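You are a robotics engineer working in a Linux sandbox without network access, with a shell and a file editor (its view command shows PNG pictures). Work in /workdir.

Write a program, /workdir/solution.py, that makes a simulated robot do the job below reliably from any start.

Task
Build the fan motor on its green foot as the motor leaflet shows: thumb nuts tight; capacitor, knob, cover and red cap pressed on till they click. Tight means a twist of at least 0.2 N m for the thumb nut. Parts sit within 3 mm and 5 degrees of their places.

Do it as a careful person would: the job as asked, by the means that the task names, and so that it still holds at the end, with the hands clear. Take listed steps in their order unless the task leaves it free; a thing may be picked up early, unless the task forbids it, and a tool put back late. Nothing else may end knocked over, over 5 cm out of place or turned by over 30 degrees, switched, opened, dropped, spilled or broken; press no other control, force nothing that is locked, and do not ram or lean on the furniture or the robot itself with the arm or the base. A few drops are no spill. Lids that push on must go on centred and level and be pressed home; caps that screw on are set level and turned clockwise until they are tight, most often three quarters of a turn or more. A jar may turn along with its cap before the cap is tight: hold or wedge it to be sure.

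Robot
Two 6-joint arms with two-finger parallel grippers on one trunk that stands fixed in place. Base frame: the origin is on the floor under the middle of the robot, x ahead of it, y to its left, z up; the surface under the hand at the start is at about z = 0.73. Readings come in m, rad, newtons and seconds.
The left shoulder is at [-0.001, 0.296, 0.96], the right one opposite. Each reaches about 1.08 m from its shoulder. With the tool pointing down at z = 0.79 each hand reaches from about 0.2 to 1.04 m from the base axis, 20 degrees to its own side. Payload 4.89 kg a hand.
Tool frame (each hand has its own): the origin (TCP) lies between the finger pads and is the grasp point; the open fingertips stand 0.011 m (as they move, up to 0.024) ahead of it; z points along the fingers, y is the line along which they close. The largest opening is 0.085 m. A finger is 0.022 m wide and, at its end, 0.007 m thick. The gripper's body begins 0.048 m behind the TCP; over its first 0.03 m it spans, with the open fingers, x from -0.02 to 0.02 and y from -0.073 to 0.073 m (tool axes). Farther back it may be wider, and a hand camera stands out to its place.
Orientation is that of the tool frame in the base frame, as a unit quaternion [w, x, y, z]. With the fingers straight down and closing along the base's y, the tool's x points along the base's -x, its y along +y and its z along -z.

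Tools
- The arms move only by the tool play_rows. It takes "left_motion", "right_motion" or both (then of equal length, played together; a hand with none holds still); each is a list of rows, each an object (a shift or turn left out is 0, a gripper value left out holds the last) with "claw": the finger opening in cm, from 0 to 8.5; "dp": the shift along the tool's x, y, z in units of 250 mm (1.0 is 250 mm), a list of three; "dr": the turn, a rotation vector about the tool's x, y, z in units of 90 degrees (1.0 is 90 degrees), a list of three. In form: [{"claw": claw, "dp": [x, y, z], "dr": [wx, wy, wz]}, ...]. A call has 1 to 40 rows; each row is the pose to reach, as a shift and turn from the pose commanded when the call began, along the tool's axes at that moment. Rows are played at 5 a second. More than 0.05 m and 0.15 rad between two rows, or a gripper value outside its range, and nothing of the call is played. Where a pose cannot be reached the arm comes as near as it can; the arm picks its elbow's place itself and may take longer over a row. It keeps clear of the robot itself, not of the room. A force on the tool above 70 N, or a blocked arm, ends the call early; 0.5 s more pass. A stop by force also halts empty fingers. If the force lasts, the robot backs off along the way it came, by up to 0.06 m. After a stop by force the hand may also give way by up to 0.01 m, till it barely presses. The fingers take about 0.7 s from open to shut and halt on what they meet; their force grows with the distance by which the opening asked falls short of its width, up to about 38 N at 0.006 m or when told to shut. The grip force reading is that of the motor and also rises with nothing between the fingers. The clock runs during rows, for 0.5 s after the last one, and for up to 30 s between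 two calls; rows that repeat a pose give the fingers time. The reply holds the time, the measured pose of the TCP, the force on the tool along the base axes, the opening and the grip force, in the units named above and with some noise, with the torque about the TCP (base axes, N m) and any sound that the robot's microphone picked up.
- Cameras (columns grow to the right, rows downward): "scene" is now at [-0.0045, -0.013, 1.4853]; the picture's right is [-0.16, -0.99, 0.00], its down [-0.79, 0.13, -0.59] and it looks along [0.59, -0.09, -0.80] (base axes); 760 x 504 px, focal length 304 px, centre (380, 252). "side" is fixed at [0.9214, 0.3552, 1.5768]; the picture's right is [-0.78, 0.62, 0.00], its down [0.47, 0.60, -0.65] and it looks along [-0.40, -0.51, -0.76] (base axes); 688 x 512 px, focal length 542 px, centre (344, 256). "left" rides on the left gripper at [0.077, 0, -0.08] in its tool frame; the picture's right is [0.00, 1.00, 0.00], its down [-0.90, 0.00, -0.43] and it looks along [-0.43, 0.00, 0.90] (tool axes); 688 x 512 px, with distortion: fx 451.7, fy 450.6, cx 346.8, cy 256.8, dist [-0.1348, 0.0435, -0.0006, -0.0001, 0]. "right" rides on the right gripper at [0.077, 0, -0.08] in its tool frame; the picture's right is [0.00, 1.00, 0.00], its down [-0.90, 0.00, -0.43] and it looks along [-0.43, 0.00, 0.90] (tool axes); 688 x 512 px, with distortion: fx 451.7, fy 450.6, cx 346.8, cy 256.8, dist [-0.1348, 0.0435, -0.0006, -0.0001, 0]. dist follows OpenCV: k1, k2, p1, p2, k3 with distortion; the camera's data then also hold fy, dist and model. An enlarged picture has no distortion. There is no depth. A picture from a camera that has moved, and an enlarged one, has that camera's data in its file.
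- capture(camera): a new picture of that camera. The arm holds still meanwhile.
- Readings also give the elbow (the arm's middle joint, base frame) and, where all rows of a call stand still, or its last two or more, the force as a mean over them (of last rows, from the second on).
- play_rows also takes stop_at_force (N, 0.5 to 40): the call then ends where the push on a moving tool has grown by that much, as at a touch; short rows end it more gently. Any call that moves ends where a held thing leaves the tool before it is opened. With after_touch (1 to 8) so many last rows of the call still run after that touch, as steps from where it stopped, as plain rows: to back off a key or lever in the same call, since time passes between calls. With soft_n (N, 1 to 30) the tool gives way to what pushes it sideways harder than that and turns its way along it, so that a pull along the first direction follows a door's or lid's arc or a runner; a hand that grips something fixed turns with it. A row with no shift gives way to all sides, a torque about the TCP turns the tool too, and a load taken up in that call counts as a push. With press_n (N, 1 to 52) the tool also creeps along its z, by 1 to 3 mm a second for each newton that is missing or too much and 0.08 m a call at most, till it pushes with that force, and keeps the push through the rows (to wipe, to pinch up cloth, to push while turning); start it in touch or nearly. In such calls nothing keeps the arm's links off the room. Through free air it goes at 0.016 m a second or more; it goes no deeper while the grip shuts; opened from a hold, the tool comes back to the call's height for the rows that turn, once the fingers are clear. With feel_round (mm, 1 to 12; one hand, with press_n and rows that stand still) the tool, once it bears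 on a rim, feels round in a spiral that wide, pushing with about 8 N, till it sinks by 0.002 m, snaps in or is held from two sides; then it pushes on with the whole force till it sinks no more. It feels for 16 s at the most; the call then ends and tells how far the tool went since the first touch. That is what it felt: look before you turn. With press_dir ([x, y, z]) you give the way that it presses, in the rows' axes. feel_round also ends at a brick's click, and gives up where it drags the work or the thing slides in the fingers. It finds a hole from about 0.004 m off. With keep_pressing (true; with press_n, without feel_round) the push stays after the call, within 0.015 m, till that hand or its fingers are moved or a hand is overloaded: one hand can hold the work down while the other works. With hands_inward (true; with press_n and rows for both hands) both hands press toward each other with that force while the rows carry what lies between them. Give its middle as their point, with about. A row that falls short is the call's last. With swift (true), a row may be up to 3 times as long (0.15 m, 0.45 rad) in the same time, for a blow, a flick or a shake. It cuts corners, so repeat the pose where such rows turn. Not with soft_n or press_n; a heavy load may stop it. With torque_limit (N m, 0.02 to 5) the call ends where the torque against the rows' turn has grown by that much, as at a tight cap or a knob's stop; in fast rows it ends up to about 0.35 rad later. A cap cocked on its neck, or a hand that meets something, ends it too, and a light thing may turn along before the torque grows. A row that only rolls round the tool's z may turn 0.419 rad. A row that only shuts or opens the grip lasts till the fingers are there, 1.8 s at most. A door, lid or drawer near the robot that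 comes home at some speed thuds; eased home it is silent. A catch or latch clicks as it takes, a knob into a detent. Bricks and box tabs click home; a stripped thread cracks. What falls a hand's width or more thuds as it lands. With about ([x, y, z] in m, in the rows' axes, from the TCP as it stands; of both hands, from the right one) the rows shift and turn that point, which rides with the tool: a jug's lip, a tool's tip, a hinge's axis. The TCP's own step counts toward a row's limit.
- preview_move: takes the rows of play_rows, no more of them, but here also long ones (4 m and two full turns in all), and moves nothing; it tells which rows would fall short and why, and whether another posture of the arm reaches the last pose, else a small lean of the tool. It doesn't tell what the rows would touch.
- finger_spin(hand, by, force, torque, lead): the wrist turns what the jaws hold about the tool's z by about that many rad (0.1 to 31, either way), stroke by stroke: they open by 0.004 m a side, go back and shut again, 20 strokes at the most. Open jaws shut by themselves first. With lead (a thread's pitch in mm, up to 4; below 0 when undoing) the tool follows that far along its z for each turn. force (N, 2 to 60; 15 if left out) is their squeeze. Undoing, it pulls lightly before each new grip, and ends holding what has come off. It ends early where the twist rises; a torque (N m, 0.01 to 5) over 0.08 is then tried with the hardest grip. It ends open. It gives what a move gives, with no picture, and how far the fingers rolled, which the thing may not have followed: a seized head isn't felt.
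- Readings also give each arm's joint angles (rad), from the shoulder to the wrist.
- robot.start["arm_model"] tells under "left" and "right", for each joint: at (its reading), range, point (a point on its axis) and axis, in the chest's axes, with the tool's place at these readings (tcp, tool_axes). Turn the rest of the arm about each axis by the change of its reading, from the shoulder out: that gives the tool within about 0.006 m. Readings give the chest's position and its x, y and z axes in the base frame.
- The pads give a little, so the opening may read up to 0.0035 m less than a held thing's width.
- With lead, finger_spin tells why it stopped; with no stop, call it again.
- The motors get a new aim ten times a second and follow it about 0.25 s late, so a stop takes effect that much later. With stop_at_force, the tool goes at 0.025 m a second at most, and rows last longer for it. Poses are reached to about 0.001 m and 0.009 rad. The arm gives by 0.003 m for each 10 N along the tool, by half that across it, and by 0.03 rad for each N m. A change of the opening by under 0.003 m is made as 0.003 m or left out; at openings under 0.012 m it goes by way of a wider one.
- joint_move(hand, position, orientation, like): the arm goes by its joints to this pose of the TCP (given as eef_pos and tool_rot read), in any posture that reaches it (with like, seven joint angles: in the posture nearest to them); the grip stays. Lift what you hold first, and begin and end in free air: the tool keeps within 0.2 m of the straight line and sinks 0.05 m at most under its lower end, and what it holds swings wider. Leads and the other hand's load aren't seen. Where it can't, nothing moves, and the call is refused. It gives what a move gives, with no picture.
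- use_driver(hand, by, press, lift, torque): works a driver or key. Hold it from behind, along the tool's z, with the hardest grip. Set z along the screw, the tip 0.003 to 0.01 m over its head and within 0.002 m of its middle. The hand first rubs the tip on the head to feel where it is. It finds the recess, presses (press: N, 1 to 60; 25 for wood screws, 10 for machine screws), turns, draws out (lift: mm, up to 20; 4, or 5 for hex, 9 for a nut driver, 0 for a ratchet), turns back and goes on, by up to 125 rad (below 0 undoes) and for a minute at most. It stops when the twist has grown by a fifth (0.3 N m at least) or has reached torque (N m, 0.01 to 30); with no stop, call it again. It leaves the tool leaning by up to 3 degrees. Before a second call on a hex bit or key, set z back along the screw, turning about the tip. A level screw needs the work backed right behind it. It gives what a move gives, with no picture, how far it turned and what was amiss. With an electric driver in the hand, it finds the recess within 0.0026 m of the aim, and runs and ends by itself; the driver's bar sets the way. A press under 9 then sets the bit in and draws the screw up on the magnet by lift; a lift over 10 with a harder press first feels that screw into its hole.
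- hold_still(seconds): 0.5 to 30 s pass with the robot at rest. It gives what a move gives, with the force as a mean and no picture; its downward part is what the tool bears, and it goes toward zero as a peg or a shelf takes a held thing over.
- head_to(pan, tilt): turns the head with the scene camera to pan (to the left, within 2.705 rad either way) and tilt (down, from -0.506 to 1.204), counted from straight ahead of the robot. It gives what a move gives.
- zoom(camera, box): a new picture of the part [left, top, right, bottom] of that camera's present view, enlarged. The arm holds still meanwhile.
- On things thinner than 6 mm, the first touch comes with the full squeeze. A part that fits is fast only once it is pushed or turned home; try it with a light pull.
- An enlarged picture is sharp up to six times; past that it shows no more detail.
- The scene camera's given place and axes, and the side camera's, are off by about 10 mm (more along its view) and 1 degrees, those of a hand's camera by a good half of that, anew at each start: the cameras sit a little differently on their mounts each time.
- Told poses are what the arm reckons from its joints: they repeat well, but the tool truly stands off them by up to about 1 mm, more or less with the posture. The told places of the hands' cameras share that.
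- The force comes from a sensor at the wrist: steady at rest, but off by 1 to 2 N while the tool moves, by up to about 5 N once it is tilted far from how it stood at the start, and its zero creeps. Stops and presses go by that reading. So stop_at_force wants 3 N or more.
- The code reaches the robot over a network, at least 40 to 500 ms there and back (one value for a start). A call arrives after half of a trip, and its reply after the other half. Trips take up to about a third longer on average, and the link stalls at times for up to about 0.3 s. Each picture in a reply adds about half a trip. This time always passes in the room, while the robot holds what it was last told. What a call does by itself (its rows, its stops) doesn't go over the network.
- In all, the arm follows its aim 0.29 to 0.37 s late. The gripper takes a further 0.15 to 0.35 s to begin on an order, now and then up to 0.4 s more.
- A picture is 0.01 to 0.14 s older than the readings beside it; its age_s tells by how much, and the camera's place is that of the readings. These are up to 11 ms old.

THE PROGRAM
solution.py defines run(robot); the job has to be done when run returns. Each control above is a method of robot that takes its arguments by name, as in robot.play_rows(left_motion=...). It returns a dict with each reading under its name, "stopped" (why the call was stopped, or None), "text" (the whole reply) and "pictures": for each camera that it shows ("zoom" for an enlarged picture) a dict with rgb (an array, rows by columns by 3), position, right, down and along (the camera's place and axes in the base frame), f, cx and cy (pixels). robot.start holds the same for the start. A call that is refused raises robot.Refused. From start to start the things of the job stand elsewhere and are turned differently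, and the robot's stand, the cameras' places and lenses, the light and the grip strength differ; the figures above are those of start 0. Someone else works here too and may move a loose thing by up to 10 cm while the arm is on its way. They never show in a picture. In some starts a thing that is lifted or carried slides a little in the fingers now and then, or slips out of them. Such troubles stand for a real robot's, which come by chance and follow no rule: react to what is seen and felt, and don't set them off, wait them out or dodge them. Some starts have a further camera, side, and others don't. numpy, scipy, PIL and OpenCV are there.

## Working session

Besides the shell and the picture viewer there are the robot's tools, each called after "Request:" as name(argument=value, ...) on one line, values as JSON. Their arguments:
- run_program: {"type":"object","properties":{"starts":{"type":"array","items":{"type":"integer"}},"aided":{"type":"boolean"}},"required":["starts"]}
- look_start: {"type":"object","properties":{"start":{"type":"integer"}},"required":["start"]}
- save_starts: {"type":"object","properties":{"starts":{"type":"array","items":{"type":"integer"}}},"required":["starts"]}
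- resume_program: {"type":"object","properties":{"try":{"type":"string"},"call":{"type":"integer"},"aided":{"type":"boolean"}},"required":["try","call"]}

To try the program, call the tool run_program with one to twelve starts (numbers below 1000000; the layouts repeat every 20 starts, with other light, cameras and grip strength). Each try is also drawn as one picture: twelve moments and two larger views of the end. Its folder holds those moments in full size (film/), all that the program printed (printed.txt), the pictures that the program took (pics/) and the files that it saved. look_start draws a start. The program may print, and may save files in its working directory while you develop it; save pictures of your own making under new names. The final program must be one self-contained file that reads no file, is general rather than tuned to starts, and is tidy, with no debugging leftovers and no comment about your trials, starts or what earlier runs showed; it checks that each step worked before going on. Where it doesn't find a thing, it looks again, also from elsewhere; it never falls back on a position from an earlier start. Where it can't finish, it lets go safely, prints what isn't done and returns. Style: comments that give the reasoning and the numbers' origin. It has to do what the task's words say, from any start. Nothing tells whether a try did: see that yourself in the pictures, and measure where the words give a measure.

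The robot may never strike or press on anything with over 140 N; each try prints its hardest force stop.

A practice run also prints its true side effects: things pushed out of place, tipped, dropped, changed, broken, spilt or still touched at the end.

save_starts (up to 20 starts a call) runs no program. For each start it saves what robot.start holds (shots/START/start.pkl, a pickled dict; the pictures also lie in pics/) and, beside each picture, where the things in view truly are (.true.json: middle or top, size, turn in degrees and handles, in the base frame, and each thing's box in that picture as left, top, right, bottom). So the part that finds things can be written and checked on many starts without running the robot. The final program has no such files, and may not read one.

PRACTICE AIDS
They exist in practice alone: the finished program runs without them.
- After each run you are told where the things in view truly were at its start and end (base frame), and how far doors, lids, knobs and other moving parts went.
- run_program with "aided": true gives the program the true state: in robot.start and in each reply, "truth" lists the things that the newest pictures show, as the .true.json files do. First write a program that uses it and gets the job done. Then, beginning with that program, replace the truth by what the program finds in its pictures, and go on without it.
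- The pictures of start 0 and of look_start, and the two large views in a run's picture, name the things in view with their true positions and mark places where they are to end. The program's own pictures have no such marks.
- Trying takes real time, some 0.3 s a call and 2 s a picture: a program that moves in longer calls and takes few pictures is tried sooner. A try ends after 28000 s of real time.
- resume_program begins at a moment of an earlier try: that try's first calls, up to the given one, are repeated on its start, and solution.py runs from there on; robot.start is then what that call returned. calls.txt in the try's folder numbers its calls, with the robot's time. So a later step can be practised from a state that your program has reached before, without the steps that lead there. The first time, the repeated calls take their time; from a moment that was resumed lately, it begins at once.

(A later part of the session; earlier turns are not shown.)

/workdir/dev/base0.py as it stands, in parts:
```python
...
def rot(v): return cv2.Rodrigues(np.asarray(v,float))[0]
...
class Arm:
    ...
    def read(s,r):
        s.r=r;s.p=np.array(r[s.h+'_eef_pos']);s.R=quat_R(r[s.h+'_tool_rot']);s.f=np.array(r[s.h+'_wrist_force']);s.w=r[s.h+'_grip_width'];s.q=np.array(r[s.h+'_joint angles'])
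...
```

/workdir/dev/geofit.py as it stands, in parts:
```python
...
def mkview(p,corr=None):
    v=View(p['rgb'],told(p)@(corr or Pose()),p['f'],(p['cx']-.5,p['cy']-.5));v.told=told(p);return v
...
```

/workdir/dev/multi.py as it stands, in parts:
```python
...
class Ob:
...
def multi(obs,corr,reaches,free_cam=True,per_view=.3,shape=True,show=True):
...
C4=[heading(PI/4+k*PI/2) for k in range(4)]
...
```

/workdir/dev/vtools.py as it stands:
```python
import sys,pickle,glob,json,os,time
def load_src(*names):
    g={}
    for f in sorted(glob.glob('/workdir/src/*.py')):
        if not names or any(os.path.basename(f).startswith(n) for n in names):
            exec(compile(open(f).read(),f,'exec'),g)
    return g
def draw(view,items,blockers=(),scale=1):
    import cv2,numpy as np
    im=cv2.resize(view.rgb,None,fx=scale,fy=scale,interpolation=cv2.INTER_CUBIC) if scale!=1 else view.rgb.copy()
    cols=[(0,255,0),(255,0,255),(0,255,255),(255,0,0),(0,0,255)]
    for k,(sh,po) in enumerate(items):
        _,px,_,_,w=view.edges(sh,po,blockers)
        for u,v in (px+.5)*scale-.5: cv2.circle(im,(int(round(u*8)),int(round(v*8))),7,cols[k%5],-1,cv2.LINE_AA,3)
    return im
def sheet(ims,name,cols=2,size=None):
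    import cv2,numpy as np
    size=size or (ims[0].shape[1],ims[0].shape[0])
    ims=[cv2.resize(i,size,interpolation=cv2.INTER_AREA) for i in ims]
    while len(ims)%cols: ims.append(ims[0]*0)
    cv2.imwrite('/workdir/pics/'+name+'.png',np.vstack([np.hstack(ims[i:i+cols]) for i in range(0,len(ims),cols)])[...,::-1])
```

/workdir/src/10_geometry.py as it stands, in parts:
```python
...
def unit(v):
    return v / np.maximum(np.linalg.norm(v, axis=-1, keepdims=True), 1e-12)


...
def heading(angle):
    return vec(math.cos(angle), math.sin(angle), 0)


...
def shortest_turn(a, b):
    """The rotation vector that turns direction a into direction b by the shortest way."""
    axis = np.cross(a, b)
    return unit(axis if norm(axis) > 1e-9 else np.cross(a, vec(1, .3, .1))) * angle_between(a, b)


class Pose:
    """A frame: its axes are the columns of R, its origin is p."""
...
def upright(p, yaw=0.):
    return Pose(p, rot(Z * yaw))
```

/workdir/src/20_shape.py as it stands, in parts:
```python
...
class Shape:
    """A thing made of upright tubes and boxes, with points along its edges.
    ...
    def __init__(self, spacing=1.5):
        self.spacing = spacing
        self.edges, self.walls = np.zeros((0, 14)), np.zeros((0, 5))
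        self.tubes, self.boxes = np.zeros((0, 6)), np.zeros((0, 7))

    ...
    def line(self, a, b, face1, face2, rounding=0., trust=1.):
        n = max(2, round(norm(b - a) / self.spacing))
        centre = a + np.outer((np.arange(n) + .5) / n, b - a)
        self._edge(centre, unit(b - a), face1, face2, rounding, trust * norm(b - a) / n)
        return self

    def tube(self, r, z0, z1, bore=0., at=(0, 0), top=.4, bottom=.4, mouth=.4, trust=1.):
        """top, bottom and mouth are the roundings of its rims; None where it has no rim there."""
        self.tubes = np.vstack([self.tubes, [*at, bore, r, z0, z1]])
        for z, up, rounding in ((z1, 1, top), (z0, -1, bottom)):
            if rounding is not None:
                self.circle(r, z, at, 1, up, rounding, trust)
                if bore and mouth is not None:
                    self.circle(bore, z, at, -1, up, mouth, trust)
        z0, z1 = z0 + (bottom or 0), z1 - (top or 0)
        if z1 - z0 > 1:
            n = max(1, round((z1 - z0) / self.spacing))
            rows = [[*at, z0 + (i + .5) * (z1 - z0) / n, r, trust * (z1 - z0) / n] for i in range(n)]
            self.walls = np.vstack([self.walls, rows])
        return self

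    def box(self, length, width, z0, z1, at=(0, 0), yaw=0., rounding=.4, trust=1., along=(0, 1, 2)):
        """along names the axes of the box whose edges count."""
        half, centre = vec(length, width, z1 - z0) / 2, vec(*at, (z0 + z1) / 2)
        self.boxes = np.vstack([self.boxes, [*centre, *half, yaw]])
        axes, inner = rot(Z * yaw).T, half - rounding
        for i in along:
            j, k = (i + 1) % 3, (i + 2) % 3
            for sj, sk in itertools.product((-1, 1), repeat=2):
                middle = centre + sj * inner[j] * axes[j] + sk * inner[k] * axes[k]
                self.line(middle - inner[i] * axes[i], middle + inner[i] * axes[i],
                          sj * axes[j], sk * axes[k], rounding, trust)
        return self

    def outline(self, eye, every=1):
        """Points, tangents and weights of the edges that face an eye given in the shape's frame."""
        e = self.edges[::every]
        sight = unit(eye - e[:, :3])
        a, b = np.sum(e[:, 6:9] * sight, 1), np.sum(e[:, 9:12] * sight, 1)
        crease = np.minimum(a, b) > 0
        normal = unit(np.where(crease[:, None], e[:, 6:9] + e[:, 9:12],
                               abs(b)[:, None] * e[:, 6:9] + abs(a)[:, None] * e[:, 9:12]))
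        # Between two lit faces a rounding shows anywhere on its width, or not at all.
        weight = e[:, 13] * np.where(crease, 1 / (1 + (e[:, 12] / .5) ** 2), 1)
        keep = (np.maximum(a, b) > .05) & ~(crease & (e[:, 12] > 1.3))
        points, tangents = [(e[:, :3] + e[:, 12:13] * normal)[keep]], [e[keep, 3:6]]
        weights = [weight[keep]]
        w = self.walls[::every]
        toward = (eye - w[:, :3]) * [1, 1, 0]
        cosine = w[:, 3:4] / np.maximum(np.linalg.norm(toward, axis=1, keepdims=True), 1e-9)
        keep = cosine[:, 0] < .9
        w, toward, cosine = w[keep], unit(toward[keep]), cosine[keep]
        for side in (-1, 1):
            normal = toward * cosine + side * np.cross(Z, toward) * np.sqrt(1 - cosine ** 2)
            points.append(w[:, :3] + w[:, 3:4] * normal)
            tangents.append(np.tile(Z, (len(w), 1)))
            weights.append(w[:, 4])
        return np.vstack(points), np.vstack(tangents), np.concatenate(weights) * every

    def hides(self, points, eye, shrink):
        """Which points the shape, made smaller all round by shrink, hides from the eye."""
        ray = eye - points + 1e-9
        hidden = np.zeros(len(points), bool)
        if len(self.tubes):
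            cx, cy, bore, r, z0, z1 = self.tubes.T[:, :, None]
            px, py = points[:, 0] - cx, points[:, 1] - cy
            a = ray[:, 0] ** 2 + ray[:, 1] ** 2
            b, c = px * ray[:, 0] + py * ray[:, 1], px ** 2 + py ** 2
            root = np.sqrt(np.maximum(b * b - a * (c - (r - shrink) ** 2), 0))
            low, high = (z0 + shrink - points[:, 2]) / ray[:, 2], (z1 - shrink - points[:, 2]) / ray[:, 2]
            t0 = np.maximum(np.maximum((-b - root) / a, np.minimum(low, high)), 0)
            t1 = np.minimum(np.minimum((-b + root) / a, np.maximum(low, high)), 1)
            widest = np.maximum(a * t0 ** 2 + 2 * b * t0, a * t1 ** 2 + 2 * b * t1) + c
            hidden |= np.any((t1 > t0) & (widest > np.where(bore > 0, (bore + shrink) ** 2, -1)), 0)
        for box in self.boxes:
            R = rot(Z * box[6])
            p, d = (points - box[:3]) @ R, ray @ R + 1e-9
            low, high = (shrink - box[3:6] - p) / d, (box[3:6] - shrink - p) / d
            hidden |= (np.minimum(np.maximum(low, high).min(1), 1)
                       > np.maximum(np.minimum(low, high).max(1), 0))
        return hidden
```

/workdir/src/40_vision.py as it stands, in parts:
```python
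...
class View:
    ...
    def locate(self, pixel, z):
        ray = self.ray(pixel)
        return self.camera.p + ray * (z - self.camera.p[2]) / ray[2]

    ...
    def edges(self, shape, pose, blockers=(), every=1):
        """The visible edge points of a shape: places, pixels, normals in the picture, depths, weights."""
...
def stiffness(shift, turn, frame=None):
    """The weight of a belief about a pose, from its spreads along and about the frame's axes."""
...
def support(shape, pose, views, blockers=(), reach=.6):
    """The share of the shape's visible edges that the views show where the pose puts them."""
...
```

View /workdir/start0/pics/000_scene.png

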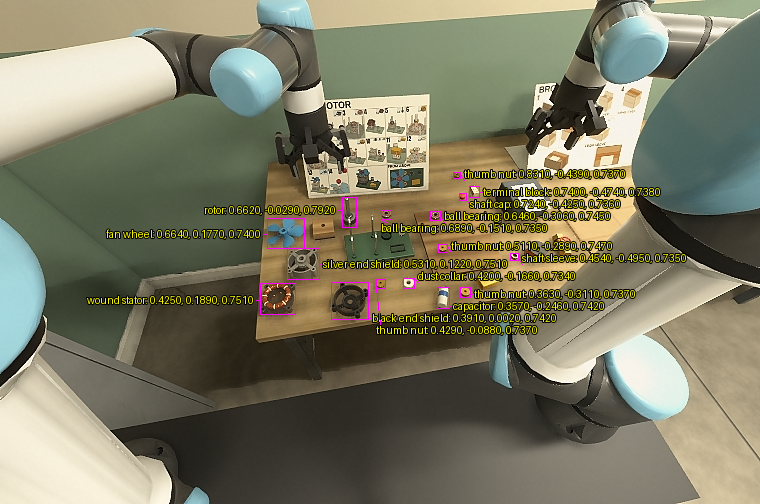

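```bash
cd /workdir; cat dev/t1.py dev/t2.py dev/t3.py; ls pics runs runs/003_start1/pics; cat solution.py | sed -n 62,200p; python -c "
import json
d=json.load(open('shots/0/pics/000_scene.true.json')) if __import__('os').path.exists('shots/0/pics/000_scene.true.json') else None
print(d)
"; ls shots/0 shots/0/pics
```

```text
from geofit import *
V=[mkview(p) for k in('foot','foot1','foot2') for p in D[k]]
pose=upright((559,-57,730),-.0);par=defaults(foot)
pp=[30,30,1e-3,1e-5,1e-5,.3]
t=time.time()
_,pose,corr,off=bundle(foot,par,pose,V[:6],Pose(),[8,6,5,4,3],fix=list(par),pose_prior=pp,per_view=.3)
par,pose,corr,off=bundle(foot,par,pose,V,corr,[4,3,3,2,2,1.5,1,1,.7,.5,.5],pose_prior=pp,per_view=.3)
print(corr.p,np.degrees(rotvec(corr.R)),off.T,time.time()-t)
sheet([draw(v,[(foot(**par),pose)]) for v in (V[1],V[7],V[11],V[12])],'t')
cL=corr
V=[mkview(p) for p in D['footR']]
_,poseR,corr,off=bundle(foot,par,pose,V,Pose(),[8,6,5,4,3,2,1.5,1,.7,.5],fix=list(par),pose_prior=[30,30,30,1e-5,1e-5,.3],per_view=.3)
print(corr.p,np.degrees(rotvec(corr.R)),off.T)
pickle.dump(((cL.p,cL.R),(corr.p,corr.R)),open('corr0.pkl','wb'))
from multi import *
vs=lambda *ks:[mkview(p) for k in ks for p in D[k]]
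rad=np.radians
cL,cR=[Pose(*c) for c in pickle.load(open('corr0.pkl','rb'))]
obs=[Ob('black',black,upright((391,2,730),rad(-116)),vs('black end shield'),fix=('R','H')),
Ob('stator',stator,upright((425,189,730),rad(-97)),vs('wound stator')),
Ob('silver',silver,upright((531,122,730),rad(-5)),vs('silver end shield'),fix=('R','bh')),
Ob('fan',fan,upright((664,177,730)),vs('fan wheel'),fix=('H',)),
Ob('rotor',rotor,upright((662,-29,730)),vs('rotor'),fix=('H',)),
Ob('block',block,upright((645,52,730)),vs('block')),
Ob('foot',foot,upright((561,-59.5,730)),vs('foot','foot1','foot2'),H=14,bh=23,rh=26,ph=20,kh=33,fh=20.5,rr=16.6,ri=13)]
c=multi(obs,cL,[5,4,3],shape=False,free_cam=False,show=False,per_view=.1)
c=multi(obs,c,[3,3,2,2,1.5,1.5,1,1,.7,.7,.5,.5,.5])
sheet([draw(v,[(o.build(**o.par),o.pose)]) for o in obs[:3]+obs[4:6] for v in (o.views[0],o.views[-1] if o.name=='rotor' else o.views[1])][:9],'t',3,(560,417))
pickle.dump({o.name:(o.par,o.pose.p,o.pose.R) for o in obs},open('parL.pkl','wb'))
from multi import *
vs=lambda *ks:[mkview(p) for k in ks for p in D[k]]
rad=np.radians
cL,cR=[Pose(*c) for c in pickle.load(open('corr0.pkl','rb'))]
fp=pickle.load(open('parL.pkl','rb'))['foot'][0]
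F=Ob('foot',foot,upright((561,-59.5,730)),vs('footR'),fix='all',**fp)
c=multi([F],cR,[5,4,3,2,1,1,.5])
def loc(k,u,v,z):
    V=mkview(D[k][0],c);p=V.locate((u,v),z);p[2]=730;return p
a=heading(rad(67-90));cp=Pose(vec(357,-246,742)-26*a,rot(shortest_turn(Z,a)))
obs=[Ob('bearing',bearing,upright((646,-306,740)),vs('bearing'),fix=('H',),pp=[30,30,.5,1e-5,1e-5,.01]),
Ob('nut',nut,upright((511,-289,740)),vs('nut'),fix=('H',),pp=[30,30,.5,1e-5,1e-5,.01]),
Ob('sleeve',ring,upright((454,-495,730)),vs('shaft sleeve')),
Ob('collar',ring,upright((420,-166,730)),vs('dust collar'),r=15,H=8),
Ob('terminal',terminal,upright((740,-474,730),rad(2)),vs('terminal block')),
Ob('cap',cap,upright((724,-425,730)),vs('shaft cap')),
Ob('capac',capac,cp,vs('capacitor'),pp=[30,30,.3,1e-3,1e-3,.3]),
Ob('knob',knob,upright(loc('knob',362,262,748)),vs('knob')),
Ob('cover',cover,upright(loc('cover',337,188,752),rad(102)),vs('cover')),F]
c=multi(obs,c,[5,4,3,2],shape=False,free_cam=False,show=False,per_view=.1)
c=multi(obs,c,[2,2,1.5,1.5,1,1,.7,.7,.5,.5,.5])
sheet([draw(o.views[1],[(o.build(**o.par),o.pose)]) for o in obs[:9]],'t',3,(400,298))
pics:
g_bearing.png
g_black_end_shield.png
g_block.png
g_capacitor.png
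g_cover.png
g_dust_collar.png
g_fan_wheel.png
g_foot.png
g_foot1.png
g_foot2.png
g_footR.png
g_knob.png
g_nut.png
g_rotor.png
g_shaft_cap.png
g_shaft_sleeve.png
g_silver_end_shield.png
g_small0.png
g_small1.png
g_small2.png
g_terminal_block.png
g_wound_stator.png
sheet0.png
sheet1.png
sheet2.png
sheet3.png
t.png

runs:
002_start1
003_start1
004_start1
005_start0
006_start0
007_start3

runs/003_start1/pics:
000_left.json
000_left.png
000_right.json
000_right.png
000_scene.json
000_scene.png
000_side.json
000_side.png
001_zoom.json
001_zoom.png
002_zoom.json
002_zoom.png
003_zoom.json
003_zoom.png
004_zoom.json
004_zoom.png
005_zoom.json
005_zoom.png
def run(robot):
    L=Arm(robot,'left');Rr=Arm(robot,'right')
    data={}
    def shot(arm,name,box=None):
        r=robot.zoom(camera=arm.h,box=box or [0,0,688,512])
        data.setdefault(name,[]).append(dict(r['pictures']['zoom'],hand=arm.h,p=arm.p,R=arm.R,w=arm.w,op=(L if arm is Rr else Rr).p,oR=(L if arm is Rr else Rr).R,ow=(L if arm is Rr else Rr).w))
    # left looks at the right hand from the side
    Rr.go([0.55,-0.15,1.05],down(np.pi/2),hold=1)
    R=down(-np.pi/2,-1.12)
    L.go(np.array([0.55,0.22,1.11])-R@CAM_P,R,hold=1)
    for w in (0.085,0.045,0.025,0.0):
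        Rr.go(claw=w,hold=5);shot(L,'hand',[144,106,544,406]);shot(Rr,'self')
    Rr.go(R=down(0),claw=0.03,hold=3);shot(L,'hand',[94,6,594,378])
    Rr.go(R=down(-np.pi/2),hold=3);shot(L,'hand',[94,6,594,378])
    L.go([0.45,0.45,1.12],down())
    Rr.go([0.5,-0.45,1.12],down())
    # reach maps
    for arm,sg in((Rr,1),(L,-1)):
        out=[]
        for x in (0.16,0.2,0.24,0.28,0.32,0.36,0.7,0.8,0.9):
            line=''
            for y in (-0.55,-0.45,-0.35,-0.25,-0.15,0.0,0.15,0.3):
                p=np.array([x,y*sg,0.757]);R=down()
                rows=[{'dp':(arm.cR.T@(q-arm.cp)/0.25).tolist(),'dr':(rotvec(arm.cR.T@R)/(np.pi/2)).tolist()} for q in (p+[0,0,0.15],p)]
                t=time.time()
                r=robot.preview_move(**{arm.h+'_motion':rows})
                log(arm.h,p,'%.2f'%(time.time()-t),r['text'],[k for k in r if k not in('text','stopped','pictures')] if x==0.16 and y in(-0.55,0.3) else '')
    log('servo')
    rng=np.random.default_rng(0)
    S=[]
    for arm,y in((Rr,-0.06),):
        arm.go([0.56,y,0.95],down(0.5),hold=1)
        for i in range(40):
            d=rng.normal(size=3)*(0.0004 if i<15 else 0.004)
            arm.go(arm.cp+d,hold=1);S.append((arm.cp,arm.cR,arm.p,arm.R,arm.q))
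        arm.go(hold=5);S.append((arm.cp,arm.cR,arm.p,arm.R,arm.q))
        for i in range(10):
            arm.go(arm.cp+[0,0,-0.005],hold=1,step=0.002);S.append((arm.cp,arm.cR,arm.p,arm.R,arm.q))
    data['servo']=S
    pickle.dump(data,open('data.pkl','wb'))
{'time_s': 0.0, 'things': [{'name': 'black end shield', 'centre': [0.391, 0.002, 0.742], 'size': [0.084, 0.084, 0.024], 'yaw': -116.0, 'tilt': 0, 'foot_top_z': [0.73, 0.754], 'box': [331, 282, 368, 319]}, {'name': 'ball bearing', 'centre': [0.646, -0.306, 0.745], 'size': [0.032, 0.032, 0.01], 'yaw': -15.0, 'tilt': 0, 'foot_top_z': [0.74, 0.75], 'box': [430, 211, 440, 220]}, {'name': 'wound stator', 'centre': [0.425, 0.189, 0.751], 'size': [0.081, 0.081, 0.042], 'yaw': -97.0, 'tilt': 0, 'foot_top_z': [0.73, 0.772], 'box': [260, 283, 295, 314]}, {'name': 'rotor', 'centre': [0.662, -0.029, 0.792], 'size': [0.044, 0.042, 0.125], 'yaw': 30.0, 'tilt': 0, 'foot_top_z': [0.73, 0.855], 'box': [342, 197, 356, 227]}, {'name': 'shaft sleeve', 'centre': [0.454, -0.495, 0.735], 'size': [0.02, 0.02, 0.01], 'yaw': -92.0, 'tilt': 0, 'foot_top_z': [0.73, 0.74], 'box': [510, 253, 518, 260]}, {'name': 'ball bearing', 'centre': [0.689, -0.151, 0.735], 'size': [0.032, 0.032, 0.01], 'yaw': -7.0, 'tilt': 0, 'foot_top_z': [0.73, 0.74], 'box': [381, 210, 391, 219]}, {'name': 'silver end shield', 'centre': [0.531, 0.122, 0.751], 'size': [0.084, 0.084, 0.042], 'yaw': -5.0, 'tilt': 0, 'foot_top_z': [0.73, 0.772], 'box': [287, 248, 319, 279]}, {'name': 'dust collar', 'centre': [0.42, -0.166, 0.734], 'size': [0.03, 0.03, 0.008], 'yaw': 48.0, 'tilt': 0, 'foot_top_z': [0.73, 0.738], 'box': [403, 278, 414, 288]}, {'name': 'fan wheel', 'centre': [0.664, 0.177, 0.74], 'size': [0.113, 0.119, 0.02], 'yaw': -91.0, 'tilt': 0, 'foot_top_z': [0.73, 0.75],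 'box': [267, 218, 304, 248]}, {'name': 'terminal block', 'centre': [0.74, -0.474, 0.738], 'size': [0.036, 0.018, 0.016], 'yaw': -178.0, 'tilt': 0, 'foot_top_z': [0.73, 0.746], 'box': [469, 186, 479, 197]}, {'name': 'thumb nut', 'centre': [0.429, -0.088, 0.737], 'size': [0.025, 0.025, 0.014], 'yaw': 128.0, 'tilt': 0, 'foot_top_z': [0.73, 0.744], 'box': [376, 279, 385, 288]}, {'name': 'thumb nut', 'centre': [0.363, -0.311, 0.737], 'size': [0.025, 0.025, 0.014], 'yaw': -105.0, 'tilt': 0, 'foot_top_z': [0.73, 0.744], 'box': [460, 287, 470, 297]}, {'name': 'thumb nut', 'centre': [0.511, -0.289, 0.747], 'size': [0.025, 0.025, 0.014], 'yaw': -77.0, 'tilt': 0, 'foot_top_z': [0.74, 0.754], 'box': [438, 244, 447, 252]}, {'name': 'thumb nut', 'centre': [0.831, -0.439, 0.737], 'size': [0.025, 0.025, 0.014], 'yaw': 180.0, 'tilt': 0, 'foot_top_z': [0.73, 0.744], 'box': [453, 172, 460, 178]}, {'name': 'shaft cap', 'centre': [0.724, -0.425, 0.736], 'size': [0.022, 0.022, 0.013], 'yaw': -126.0, 'tilt': 0, 'foot_top_z': [0.73, 0.743], 'box': [459, 193, 466, 200]}, {'name': 'capacitor', 'centre': [0.357, -0.246, 0.742], 'size': [0.025, 0.024, 0.052], 'yaw': 67.0, 'tilt': 90, 'foot_top_z': [0.73, 0.754], 'box': [437, 287, 449, 308]}]}
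shots/0:
pics
start.pkl

shots/0/pics:
000_left.json
000_left.png
000_left.true.json
000_right.json
000_right.png
000_right.true.json
000_scene.json
000_scene.png
000_scene.true.json
000_side.json
000_side.png
000_side.true.json
```

View /workdir/runs/003_start1/pics/001_zoom.png

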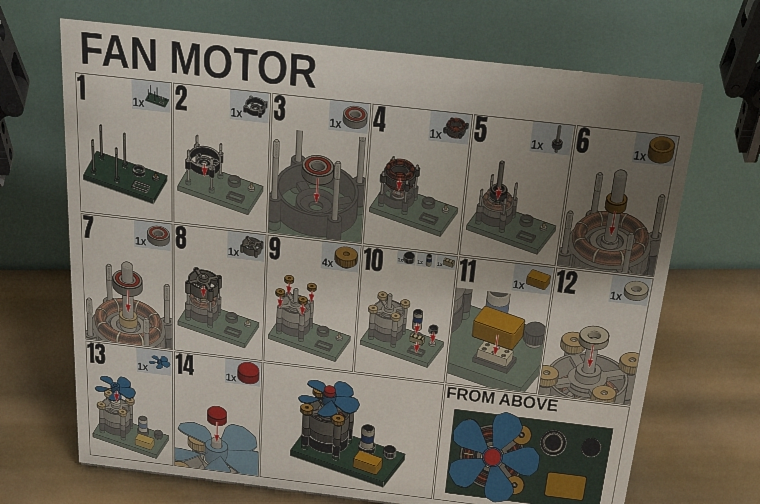

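```bash
cd /workdir/dev; python -c "
from vtools import *
D=pickle.load(open('geo1.pkl','rb'))
sheet([p['rgb'] for p in D['hand']],'t',3,(560,417))
sheet([p['rgb'] for p in D['self']],'t2',2,(560,417))
"
```

```text
(no output)
```

View /workdir/pics/t.png

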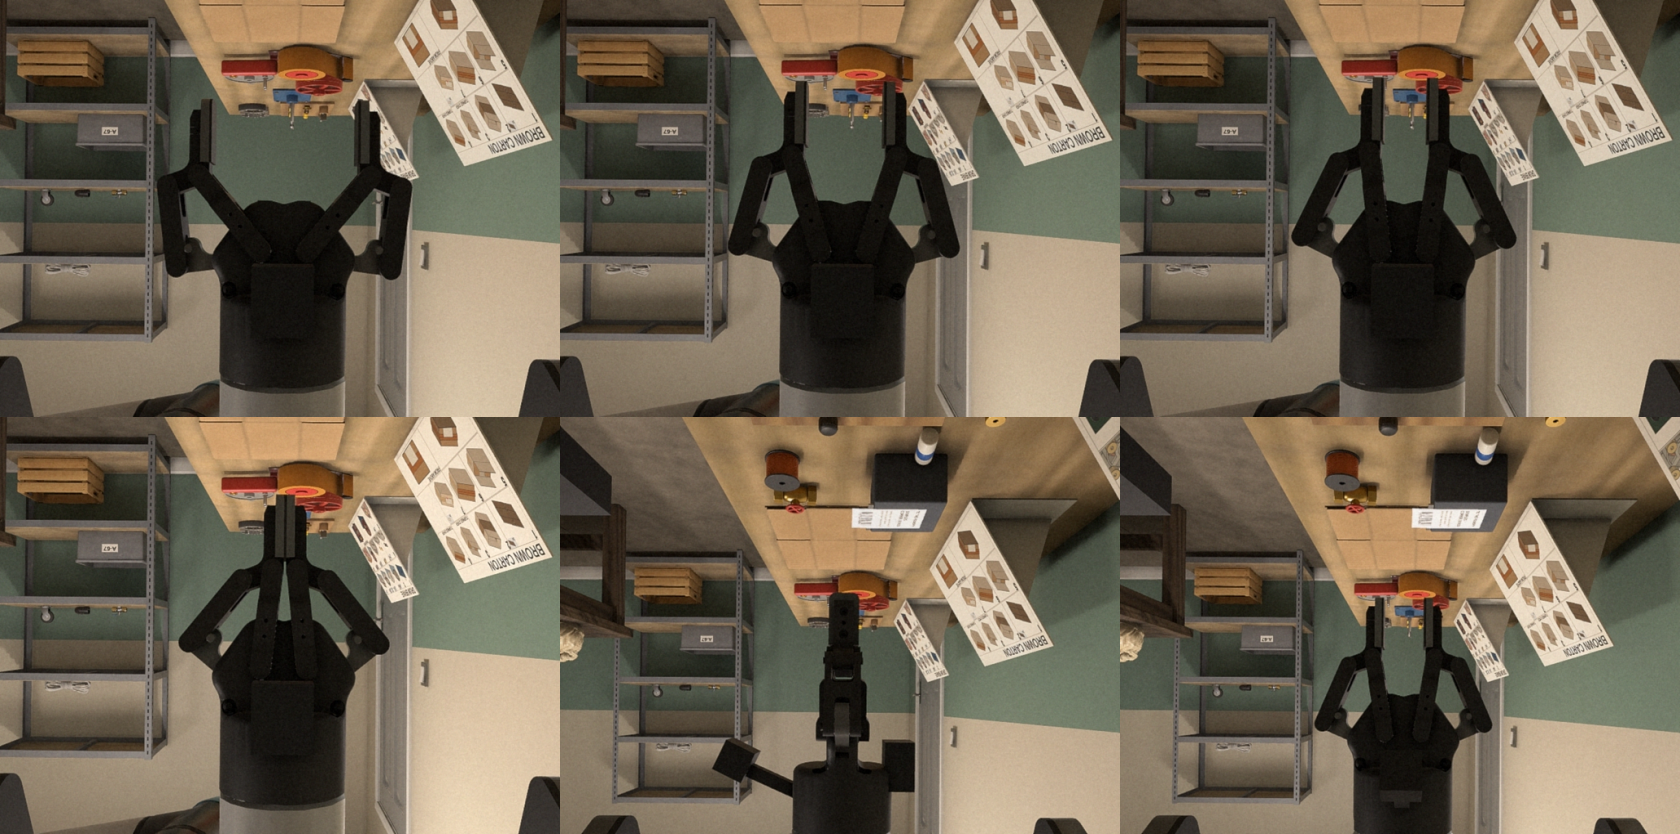

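View /workdir/pics/t2.png

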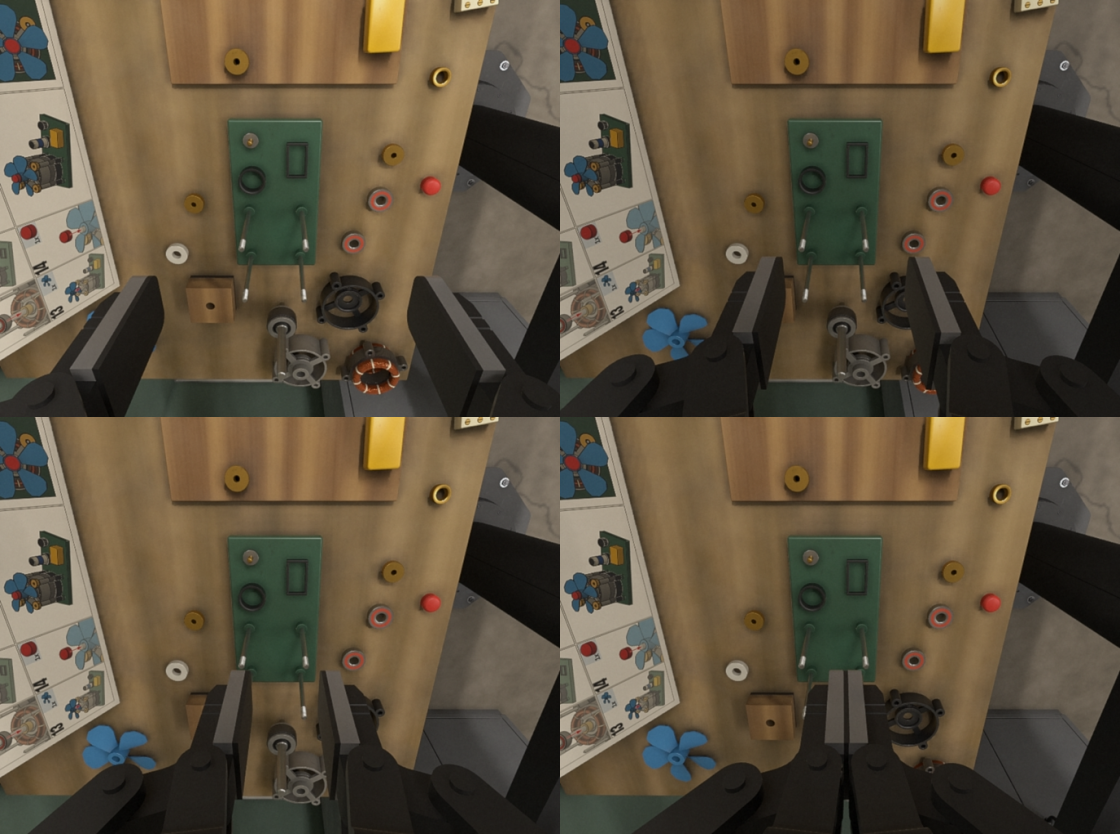

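```bash
cd /workdir/dev; python -c "
from vtools import *
D=pickle.load(open('geo0.pkl','rb'))
print({k:len(v) for k,v in D.items()})
sheet([p['rgb'] for k in ('fan wheel','knob','capacitor') for p in D[k][:3]],'t',3,(520,387))
"
```

```text
{'foot': 6, 'foot1': 4, 'foot2': 4, 'black end shield': 4, 'wound stator': 4, 'silver end shield': 4, 'fan wheel': 4, 'block': 3, 'rotor': 4, 'bearing': 4, 'nut': 4, 'shaft sleeve': 4, 'dust collar': 4, 'terminal block': 4, 'shaft cap': 4, 'capacitor': 4, 'knob': 4, 'cover': 4, 'footR': 6}
```

View /workdir/pics/t.png

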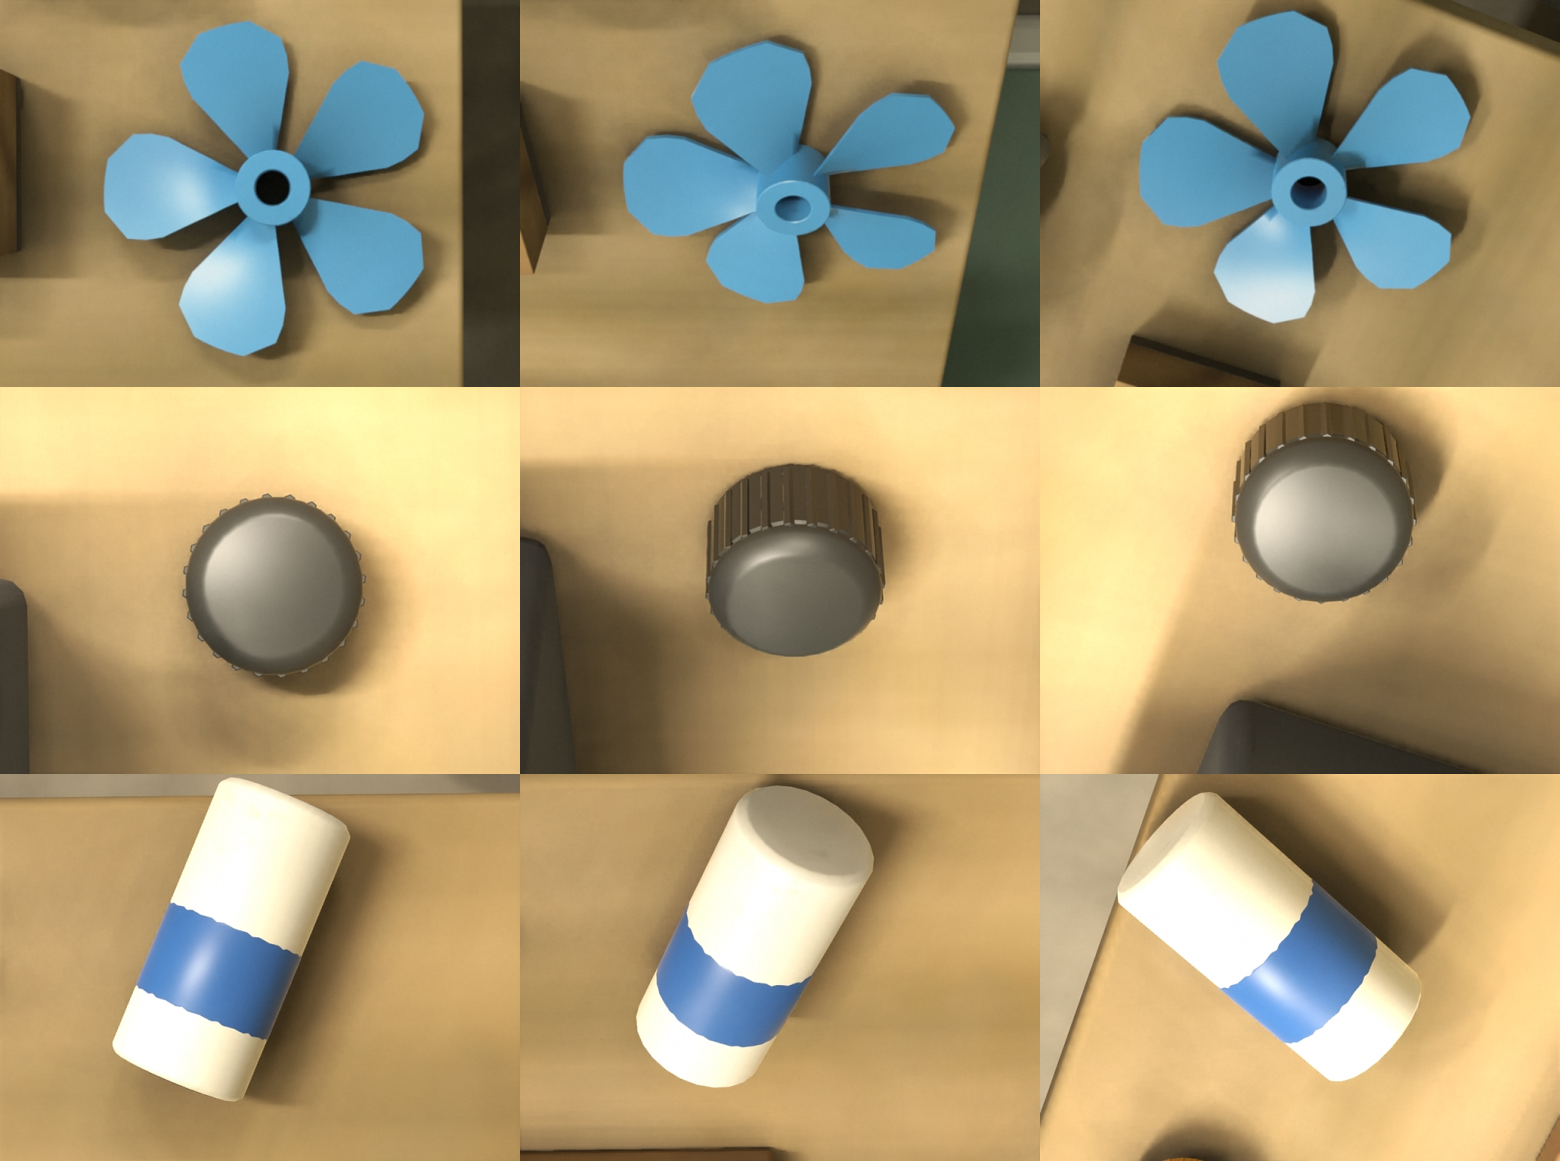

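View /workdir/runs/003_start1/pics/005_zoom.png

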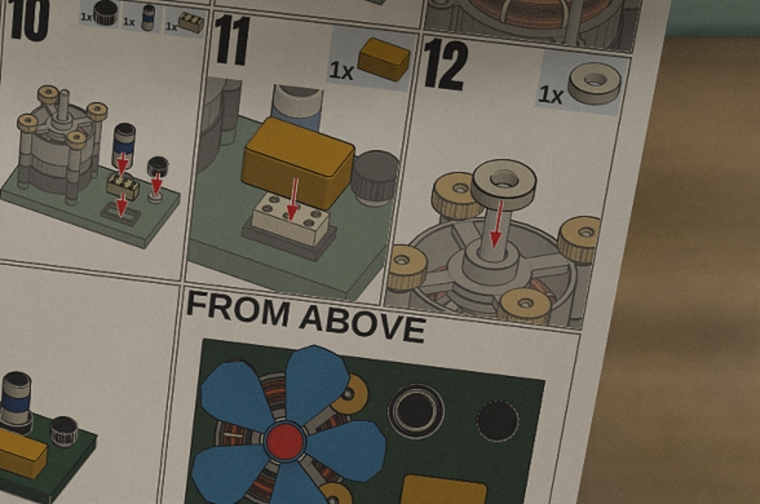

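```bash
cd /workdir; python - <<'EOF'
s=open('src/20_shape.py').read()
s=s.replace("self.tubes, self.boxes = np.zeros((0, 6)), np.zeros((0, 7))","self.tubes, self.boxes = np.zeros((0, 6)), []")
s=s.replace("""        self.tubes = np.vstack([self.tubes, [*at, bore, r, z0, z1]])
""","""        # As a solid, a well rounded tube is three steps that lie within the rounding.
        high, low = (size if size and size > 1 else 0 for size in (top, bottom))
        for inset, cut in ((0, 1), (.3, .3), (1, 0)) if high or low else ((0, 0),):
            inset *= max(high, low)
            hole = bore + inset if bore and (mouth or 0) > 1 else bore
            self.tubes = np.vstack([self.tubes, [*at, hole, r - inset, z0 + cut * low, z1 - cut * high]])
""")
s=s.replace("""        self.boxes = np.vstack([self.boxes, [*centre, *half, yaw]])
""","""        self.solid(upright(centre, yaw), half - .3 * rounding)
""")
s=s.replace("""    def outline(self""","""    def solid(self, frame, half):
        \"\"\"A box that takes up room but shows no edges.\"\"\"
        self.boxes.append((frame, np.array(half, float)))
        return self

    def outline(self""")
s=s.replace("""        for box in self.boxes:
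            R = rot(Z * box[6])
            p, d = (points - box[:3]) @ R, ray @ R + 1e-9
            low, high = (shrink - box[3:6] - p) / d, (box[3:6] - shrink - p) / d
""","""        for frame, half in self.boxes:
            p, d = (points - frame.p) @ frame.R, ray @ frame.R + 1e-9
            low, high = (shrink - half - p) / d, (half - shrink - p) / d
""")
open('src/20_shape.py','w').write(s)
EOF
cat > dev/t4.py <<'EOF'
from multi import *
vs=lambda *ks:[mkview(p) for k in ks for p in D[k]]
rad=np.radians
cL,cR=[Pose(*c) for c in pickle.load(open('corr0.pkl','rb'))]
def fan2(r=13,b=6.1,H=20,zc=7.5,pitch=20,t=2,u0=12.,v0=4.,u1=41,v1=19,u2=50,v2=19,u3=57,v3=11,u4=59.5):
    S=Shape(1.5).tube(r,0,H,b,bottom=None)
    half=[(u0,v0),(u1,v1),(u2,v2),(u3,v3)]
    corners=[vec(u,-v,t/2) for u,v in half]+[vec(u4,0,t/2)]+[vec(u,v,t/2) for u,v in half[::-1]]
    for k in range(5):
        F=Pose((0,0,zc),rot(Z*k*2*PI/5)@rot(X*rad(pitch)))
        for a,c in zip(corners,corners[1:]):
            out=F.R@np.cross(unit(c-a),Z)
            S.line(F(a),F(c),F.axis,out);S.line(F(a-t*Z),F(c-t*Z),-F.axis,out)
        S.solid(F@Pose((44,0,0)),(10,12,t/2))
    return S
V=vs('fan wheel')
o=Ob('fan',fan,upright((664,177,730)),V,fix='all',r=13,b=6.1)
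c=multi([o],cL,[5,4,3,2,1,.5],free_cam=False)
best=[]
for pitch in(-20,20):
  for yaw in range(0,72,8):
    p=upright(o.pose.p,rad(yaw));sh=fan2(pitch=pitch)
    p=fit(sh,p,V,stiffness([.1,.1,.1],[1e-4,1e-4,.2]),[5,4,3,2])
    best.append((support(sh,p,V,reach=2),pitch,np.degrees(p.yaw)))
best.sort();print(best[-3:])
o=Ob('fan',fan2,upright(o.pose.p,rad(best[-1][2])),V,fix=('H',),pitch=best[-1][1])
multi([o],cL,[3,3,3,2,2,2,1.5,1.5,1,1,.7,.7,.5,.5],free_cam=False)
ims=[draw(v,[(o.build(**o.par),o.pose)]) for v in V[:3]]
def stator(R=40.6,ri=22.8,z0=11.5,z1=29.5,e=47,er=7.1,eb=3.65,co=36.9,ci=24.3,H=42,ro=5.):
    S=Shape().tube(R,z0,z1,ri).tube(co,z1-3,H,ci,top=ro,mouth=ro,bottom=None).tube(co,0,z0+3,ci,top=None,mouth=ro,bottom=ro)
    for k,d in enumerate(C4): S.tube(er,z0,z1,eb,d[:2]*e)
    return S
o=Ob('stator',stator,upright((425,189,730),rad(-97)),vs('wound stator'))
multi([o],cL,[3,2,2,1.5,1.5,1,1,.7,.7,.5,.5],free_cam=False)
ims+=[draw(v,[(o.build(**o.par),o.pose)]) for v in o.views[:3]]
c=cR
def loc(k,u,v,z):
    V=mkview(D[k][0],c);p=V.locate((u,v),z);p[2]=730;return p
a=heading(rad(67-90));cp=Pose(vec(357,-246,742)-26*a,rot(shortest_turn(Z,a)))
def knob(r=12.2,H=17,ro=2.5,rib=13.5): return Shape(1.).tube(r-.4,rib-2,H,top=ro,bottom=None).tube(r,0,rib,top=.2)
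obs=[
Ob('cap',cap,upright((724,-425,730)),vs('shaft cap')),
Ob('capac',capac,cp,vs('capacitor'),pp=[30,30,.3,1e-3,1e-3,.3]),
Ob('knob',knob,upright(loc('knob',362,262,748)),vs('knob')),
Ob('cover',cover,upright(loc('cover',337,188,752),rad(102)),vs('cover'))]
c=multi(obs,c,[5,4,3,2],shape=False,free_cam=False,show=False,per_view=.1)
c=multi(obs,c,[2,2,1.5,1.5,1,1,.7,.7,.5,.5,.5],free_cam=False)
ims+=[draw(o.views[1],[(o.build(**o.par),o.pose)]) for o in obs[1:]]
sheet(ims,'t',3,(480,357))
EOF
cd dev; python t4.py
```

```text
fan sup 0.78 [664.83 180.34 730.  ] yaw -0.0 off 0.42 r=13.00, b=6.10, H=20.00
corr [ 2.41  1.59 -0.29] [-0.09 -0.86  0.1 ]
[(np.float64(0.5655461271892688), 20, np.float64(53.843263998911155)), (np.float64(0.5655517493047478), 20, np.float64(53.83421019822934)), (np.float64(0.5687010104655837), 20, np.float64(53.52031015198987))]
fan sup 0.65 [664.85 180.36 730.  ] yaw 52.8 off 0.54 r=13.00, b=6.06, H=20.00, zc=10.17, pitch=14.69, t=0.08, u0=11.55, v0=4.88, u1=40.00, v1=19.29, u2=50.51, v2=19.34, u3=59.39, v3=9.54, u4=60.07
corr [ 2.41  1.59 -0.29] [-0.09 -0.86  0.1 ]
stator sup 0.67 [425.83 189.53 730.  ] yaw -96.6 off 0.40 R=40.39, ri=22.68, z0=11.76, z1=29.65, e=46.69, er=7.06, eb=3.63, co=36.46, ci=25.23, H=41.59, ro=3.56
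corr [ 2.41  1.59 -0.29] [-0.09 -0.86  0.1 ]
cap sup 0.82 [ 723.71 -425.48  730.  ] yaw -0.0 off 0.89 r=10.98, H=12.75, ro=5.35
capac sup 0.91 [ 332.7  -235.84  741.24] yaw 0.2 off 1.09 r=12.35, H=51.49, a=23.79, b=39.34, ro=2.04
knob sup 0.65 [ 590.75 -500.66  730.  ] yaw -0.0 off 0.78 r=12.16, H=14.93, ro=3.70, rib=11.36
cover sup 0.78 [ 384.13 -382.33  730.  ] yaw 102.0 off 0.83 L=49.71, W=32.00, H=19.99, ro=0.31
corr [3.32 2.43 2.82] [-0.21  0.35  0.48]
```

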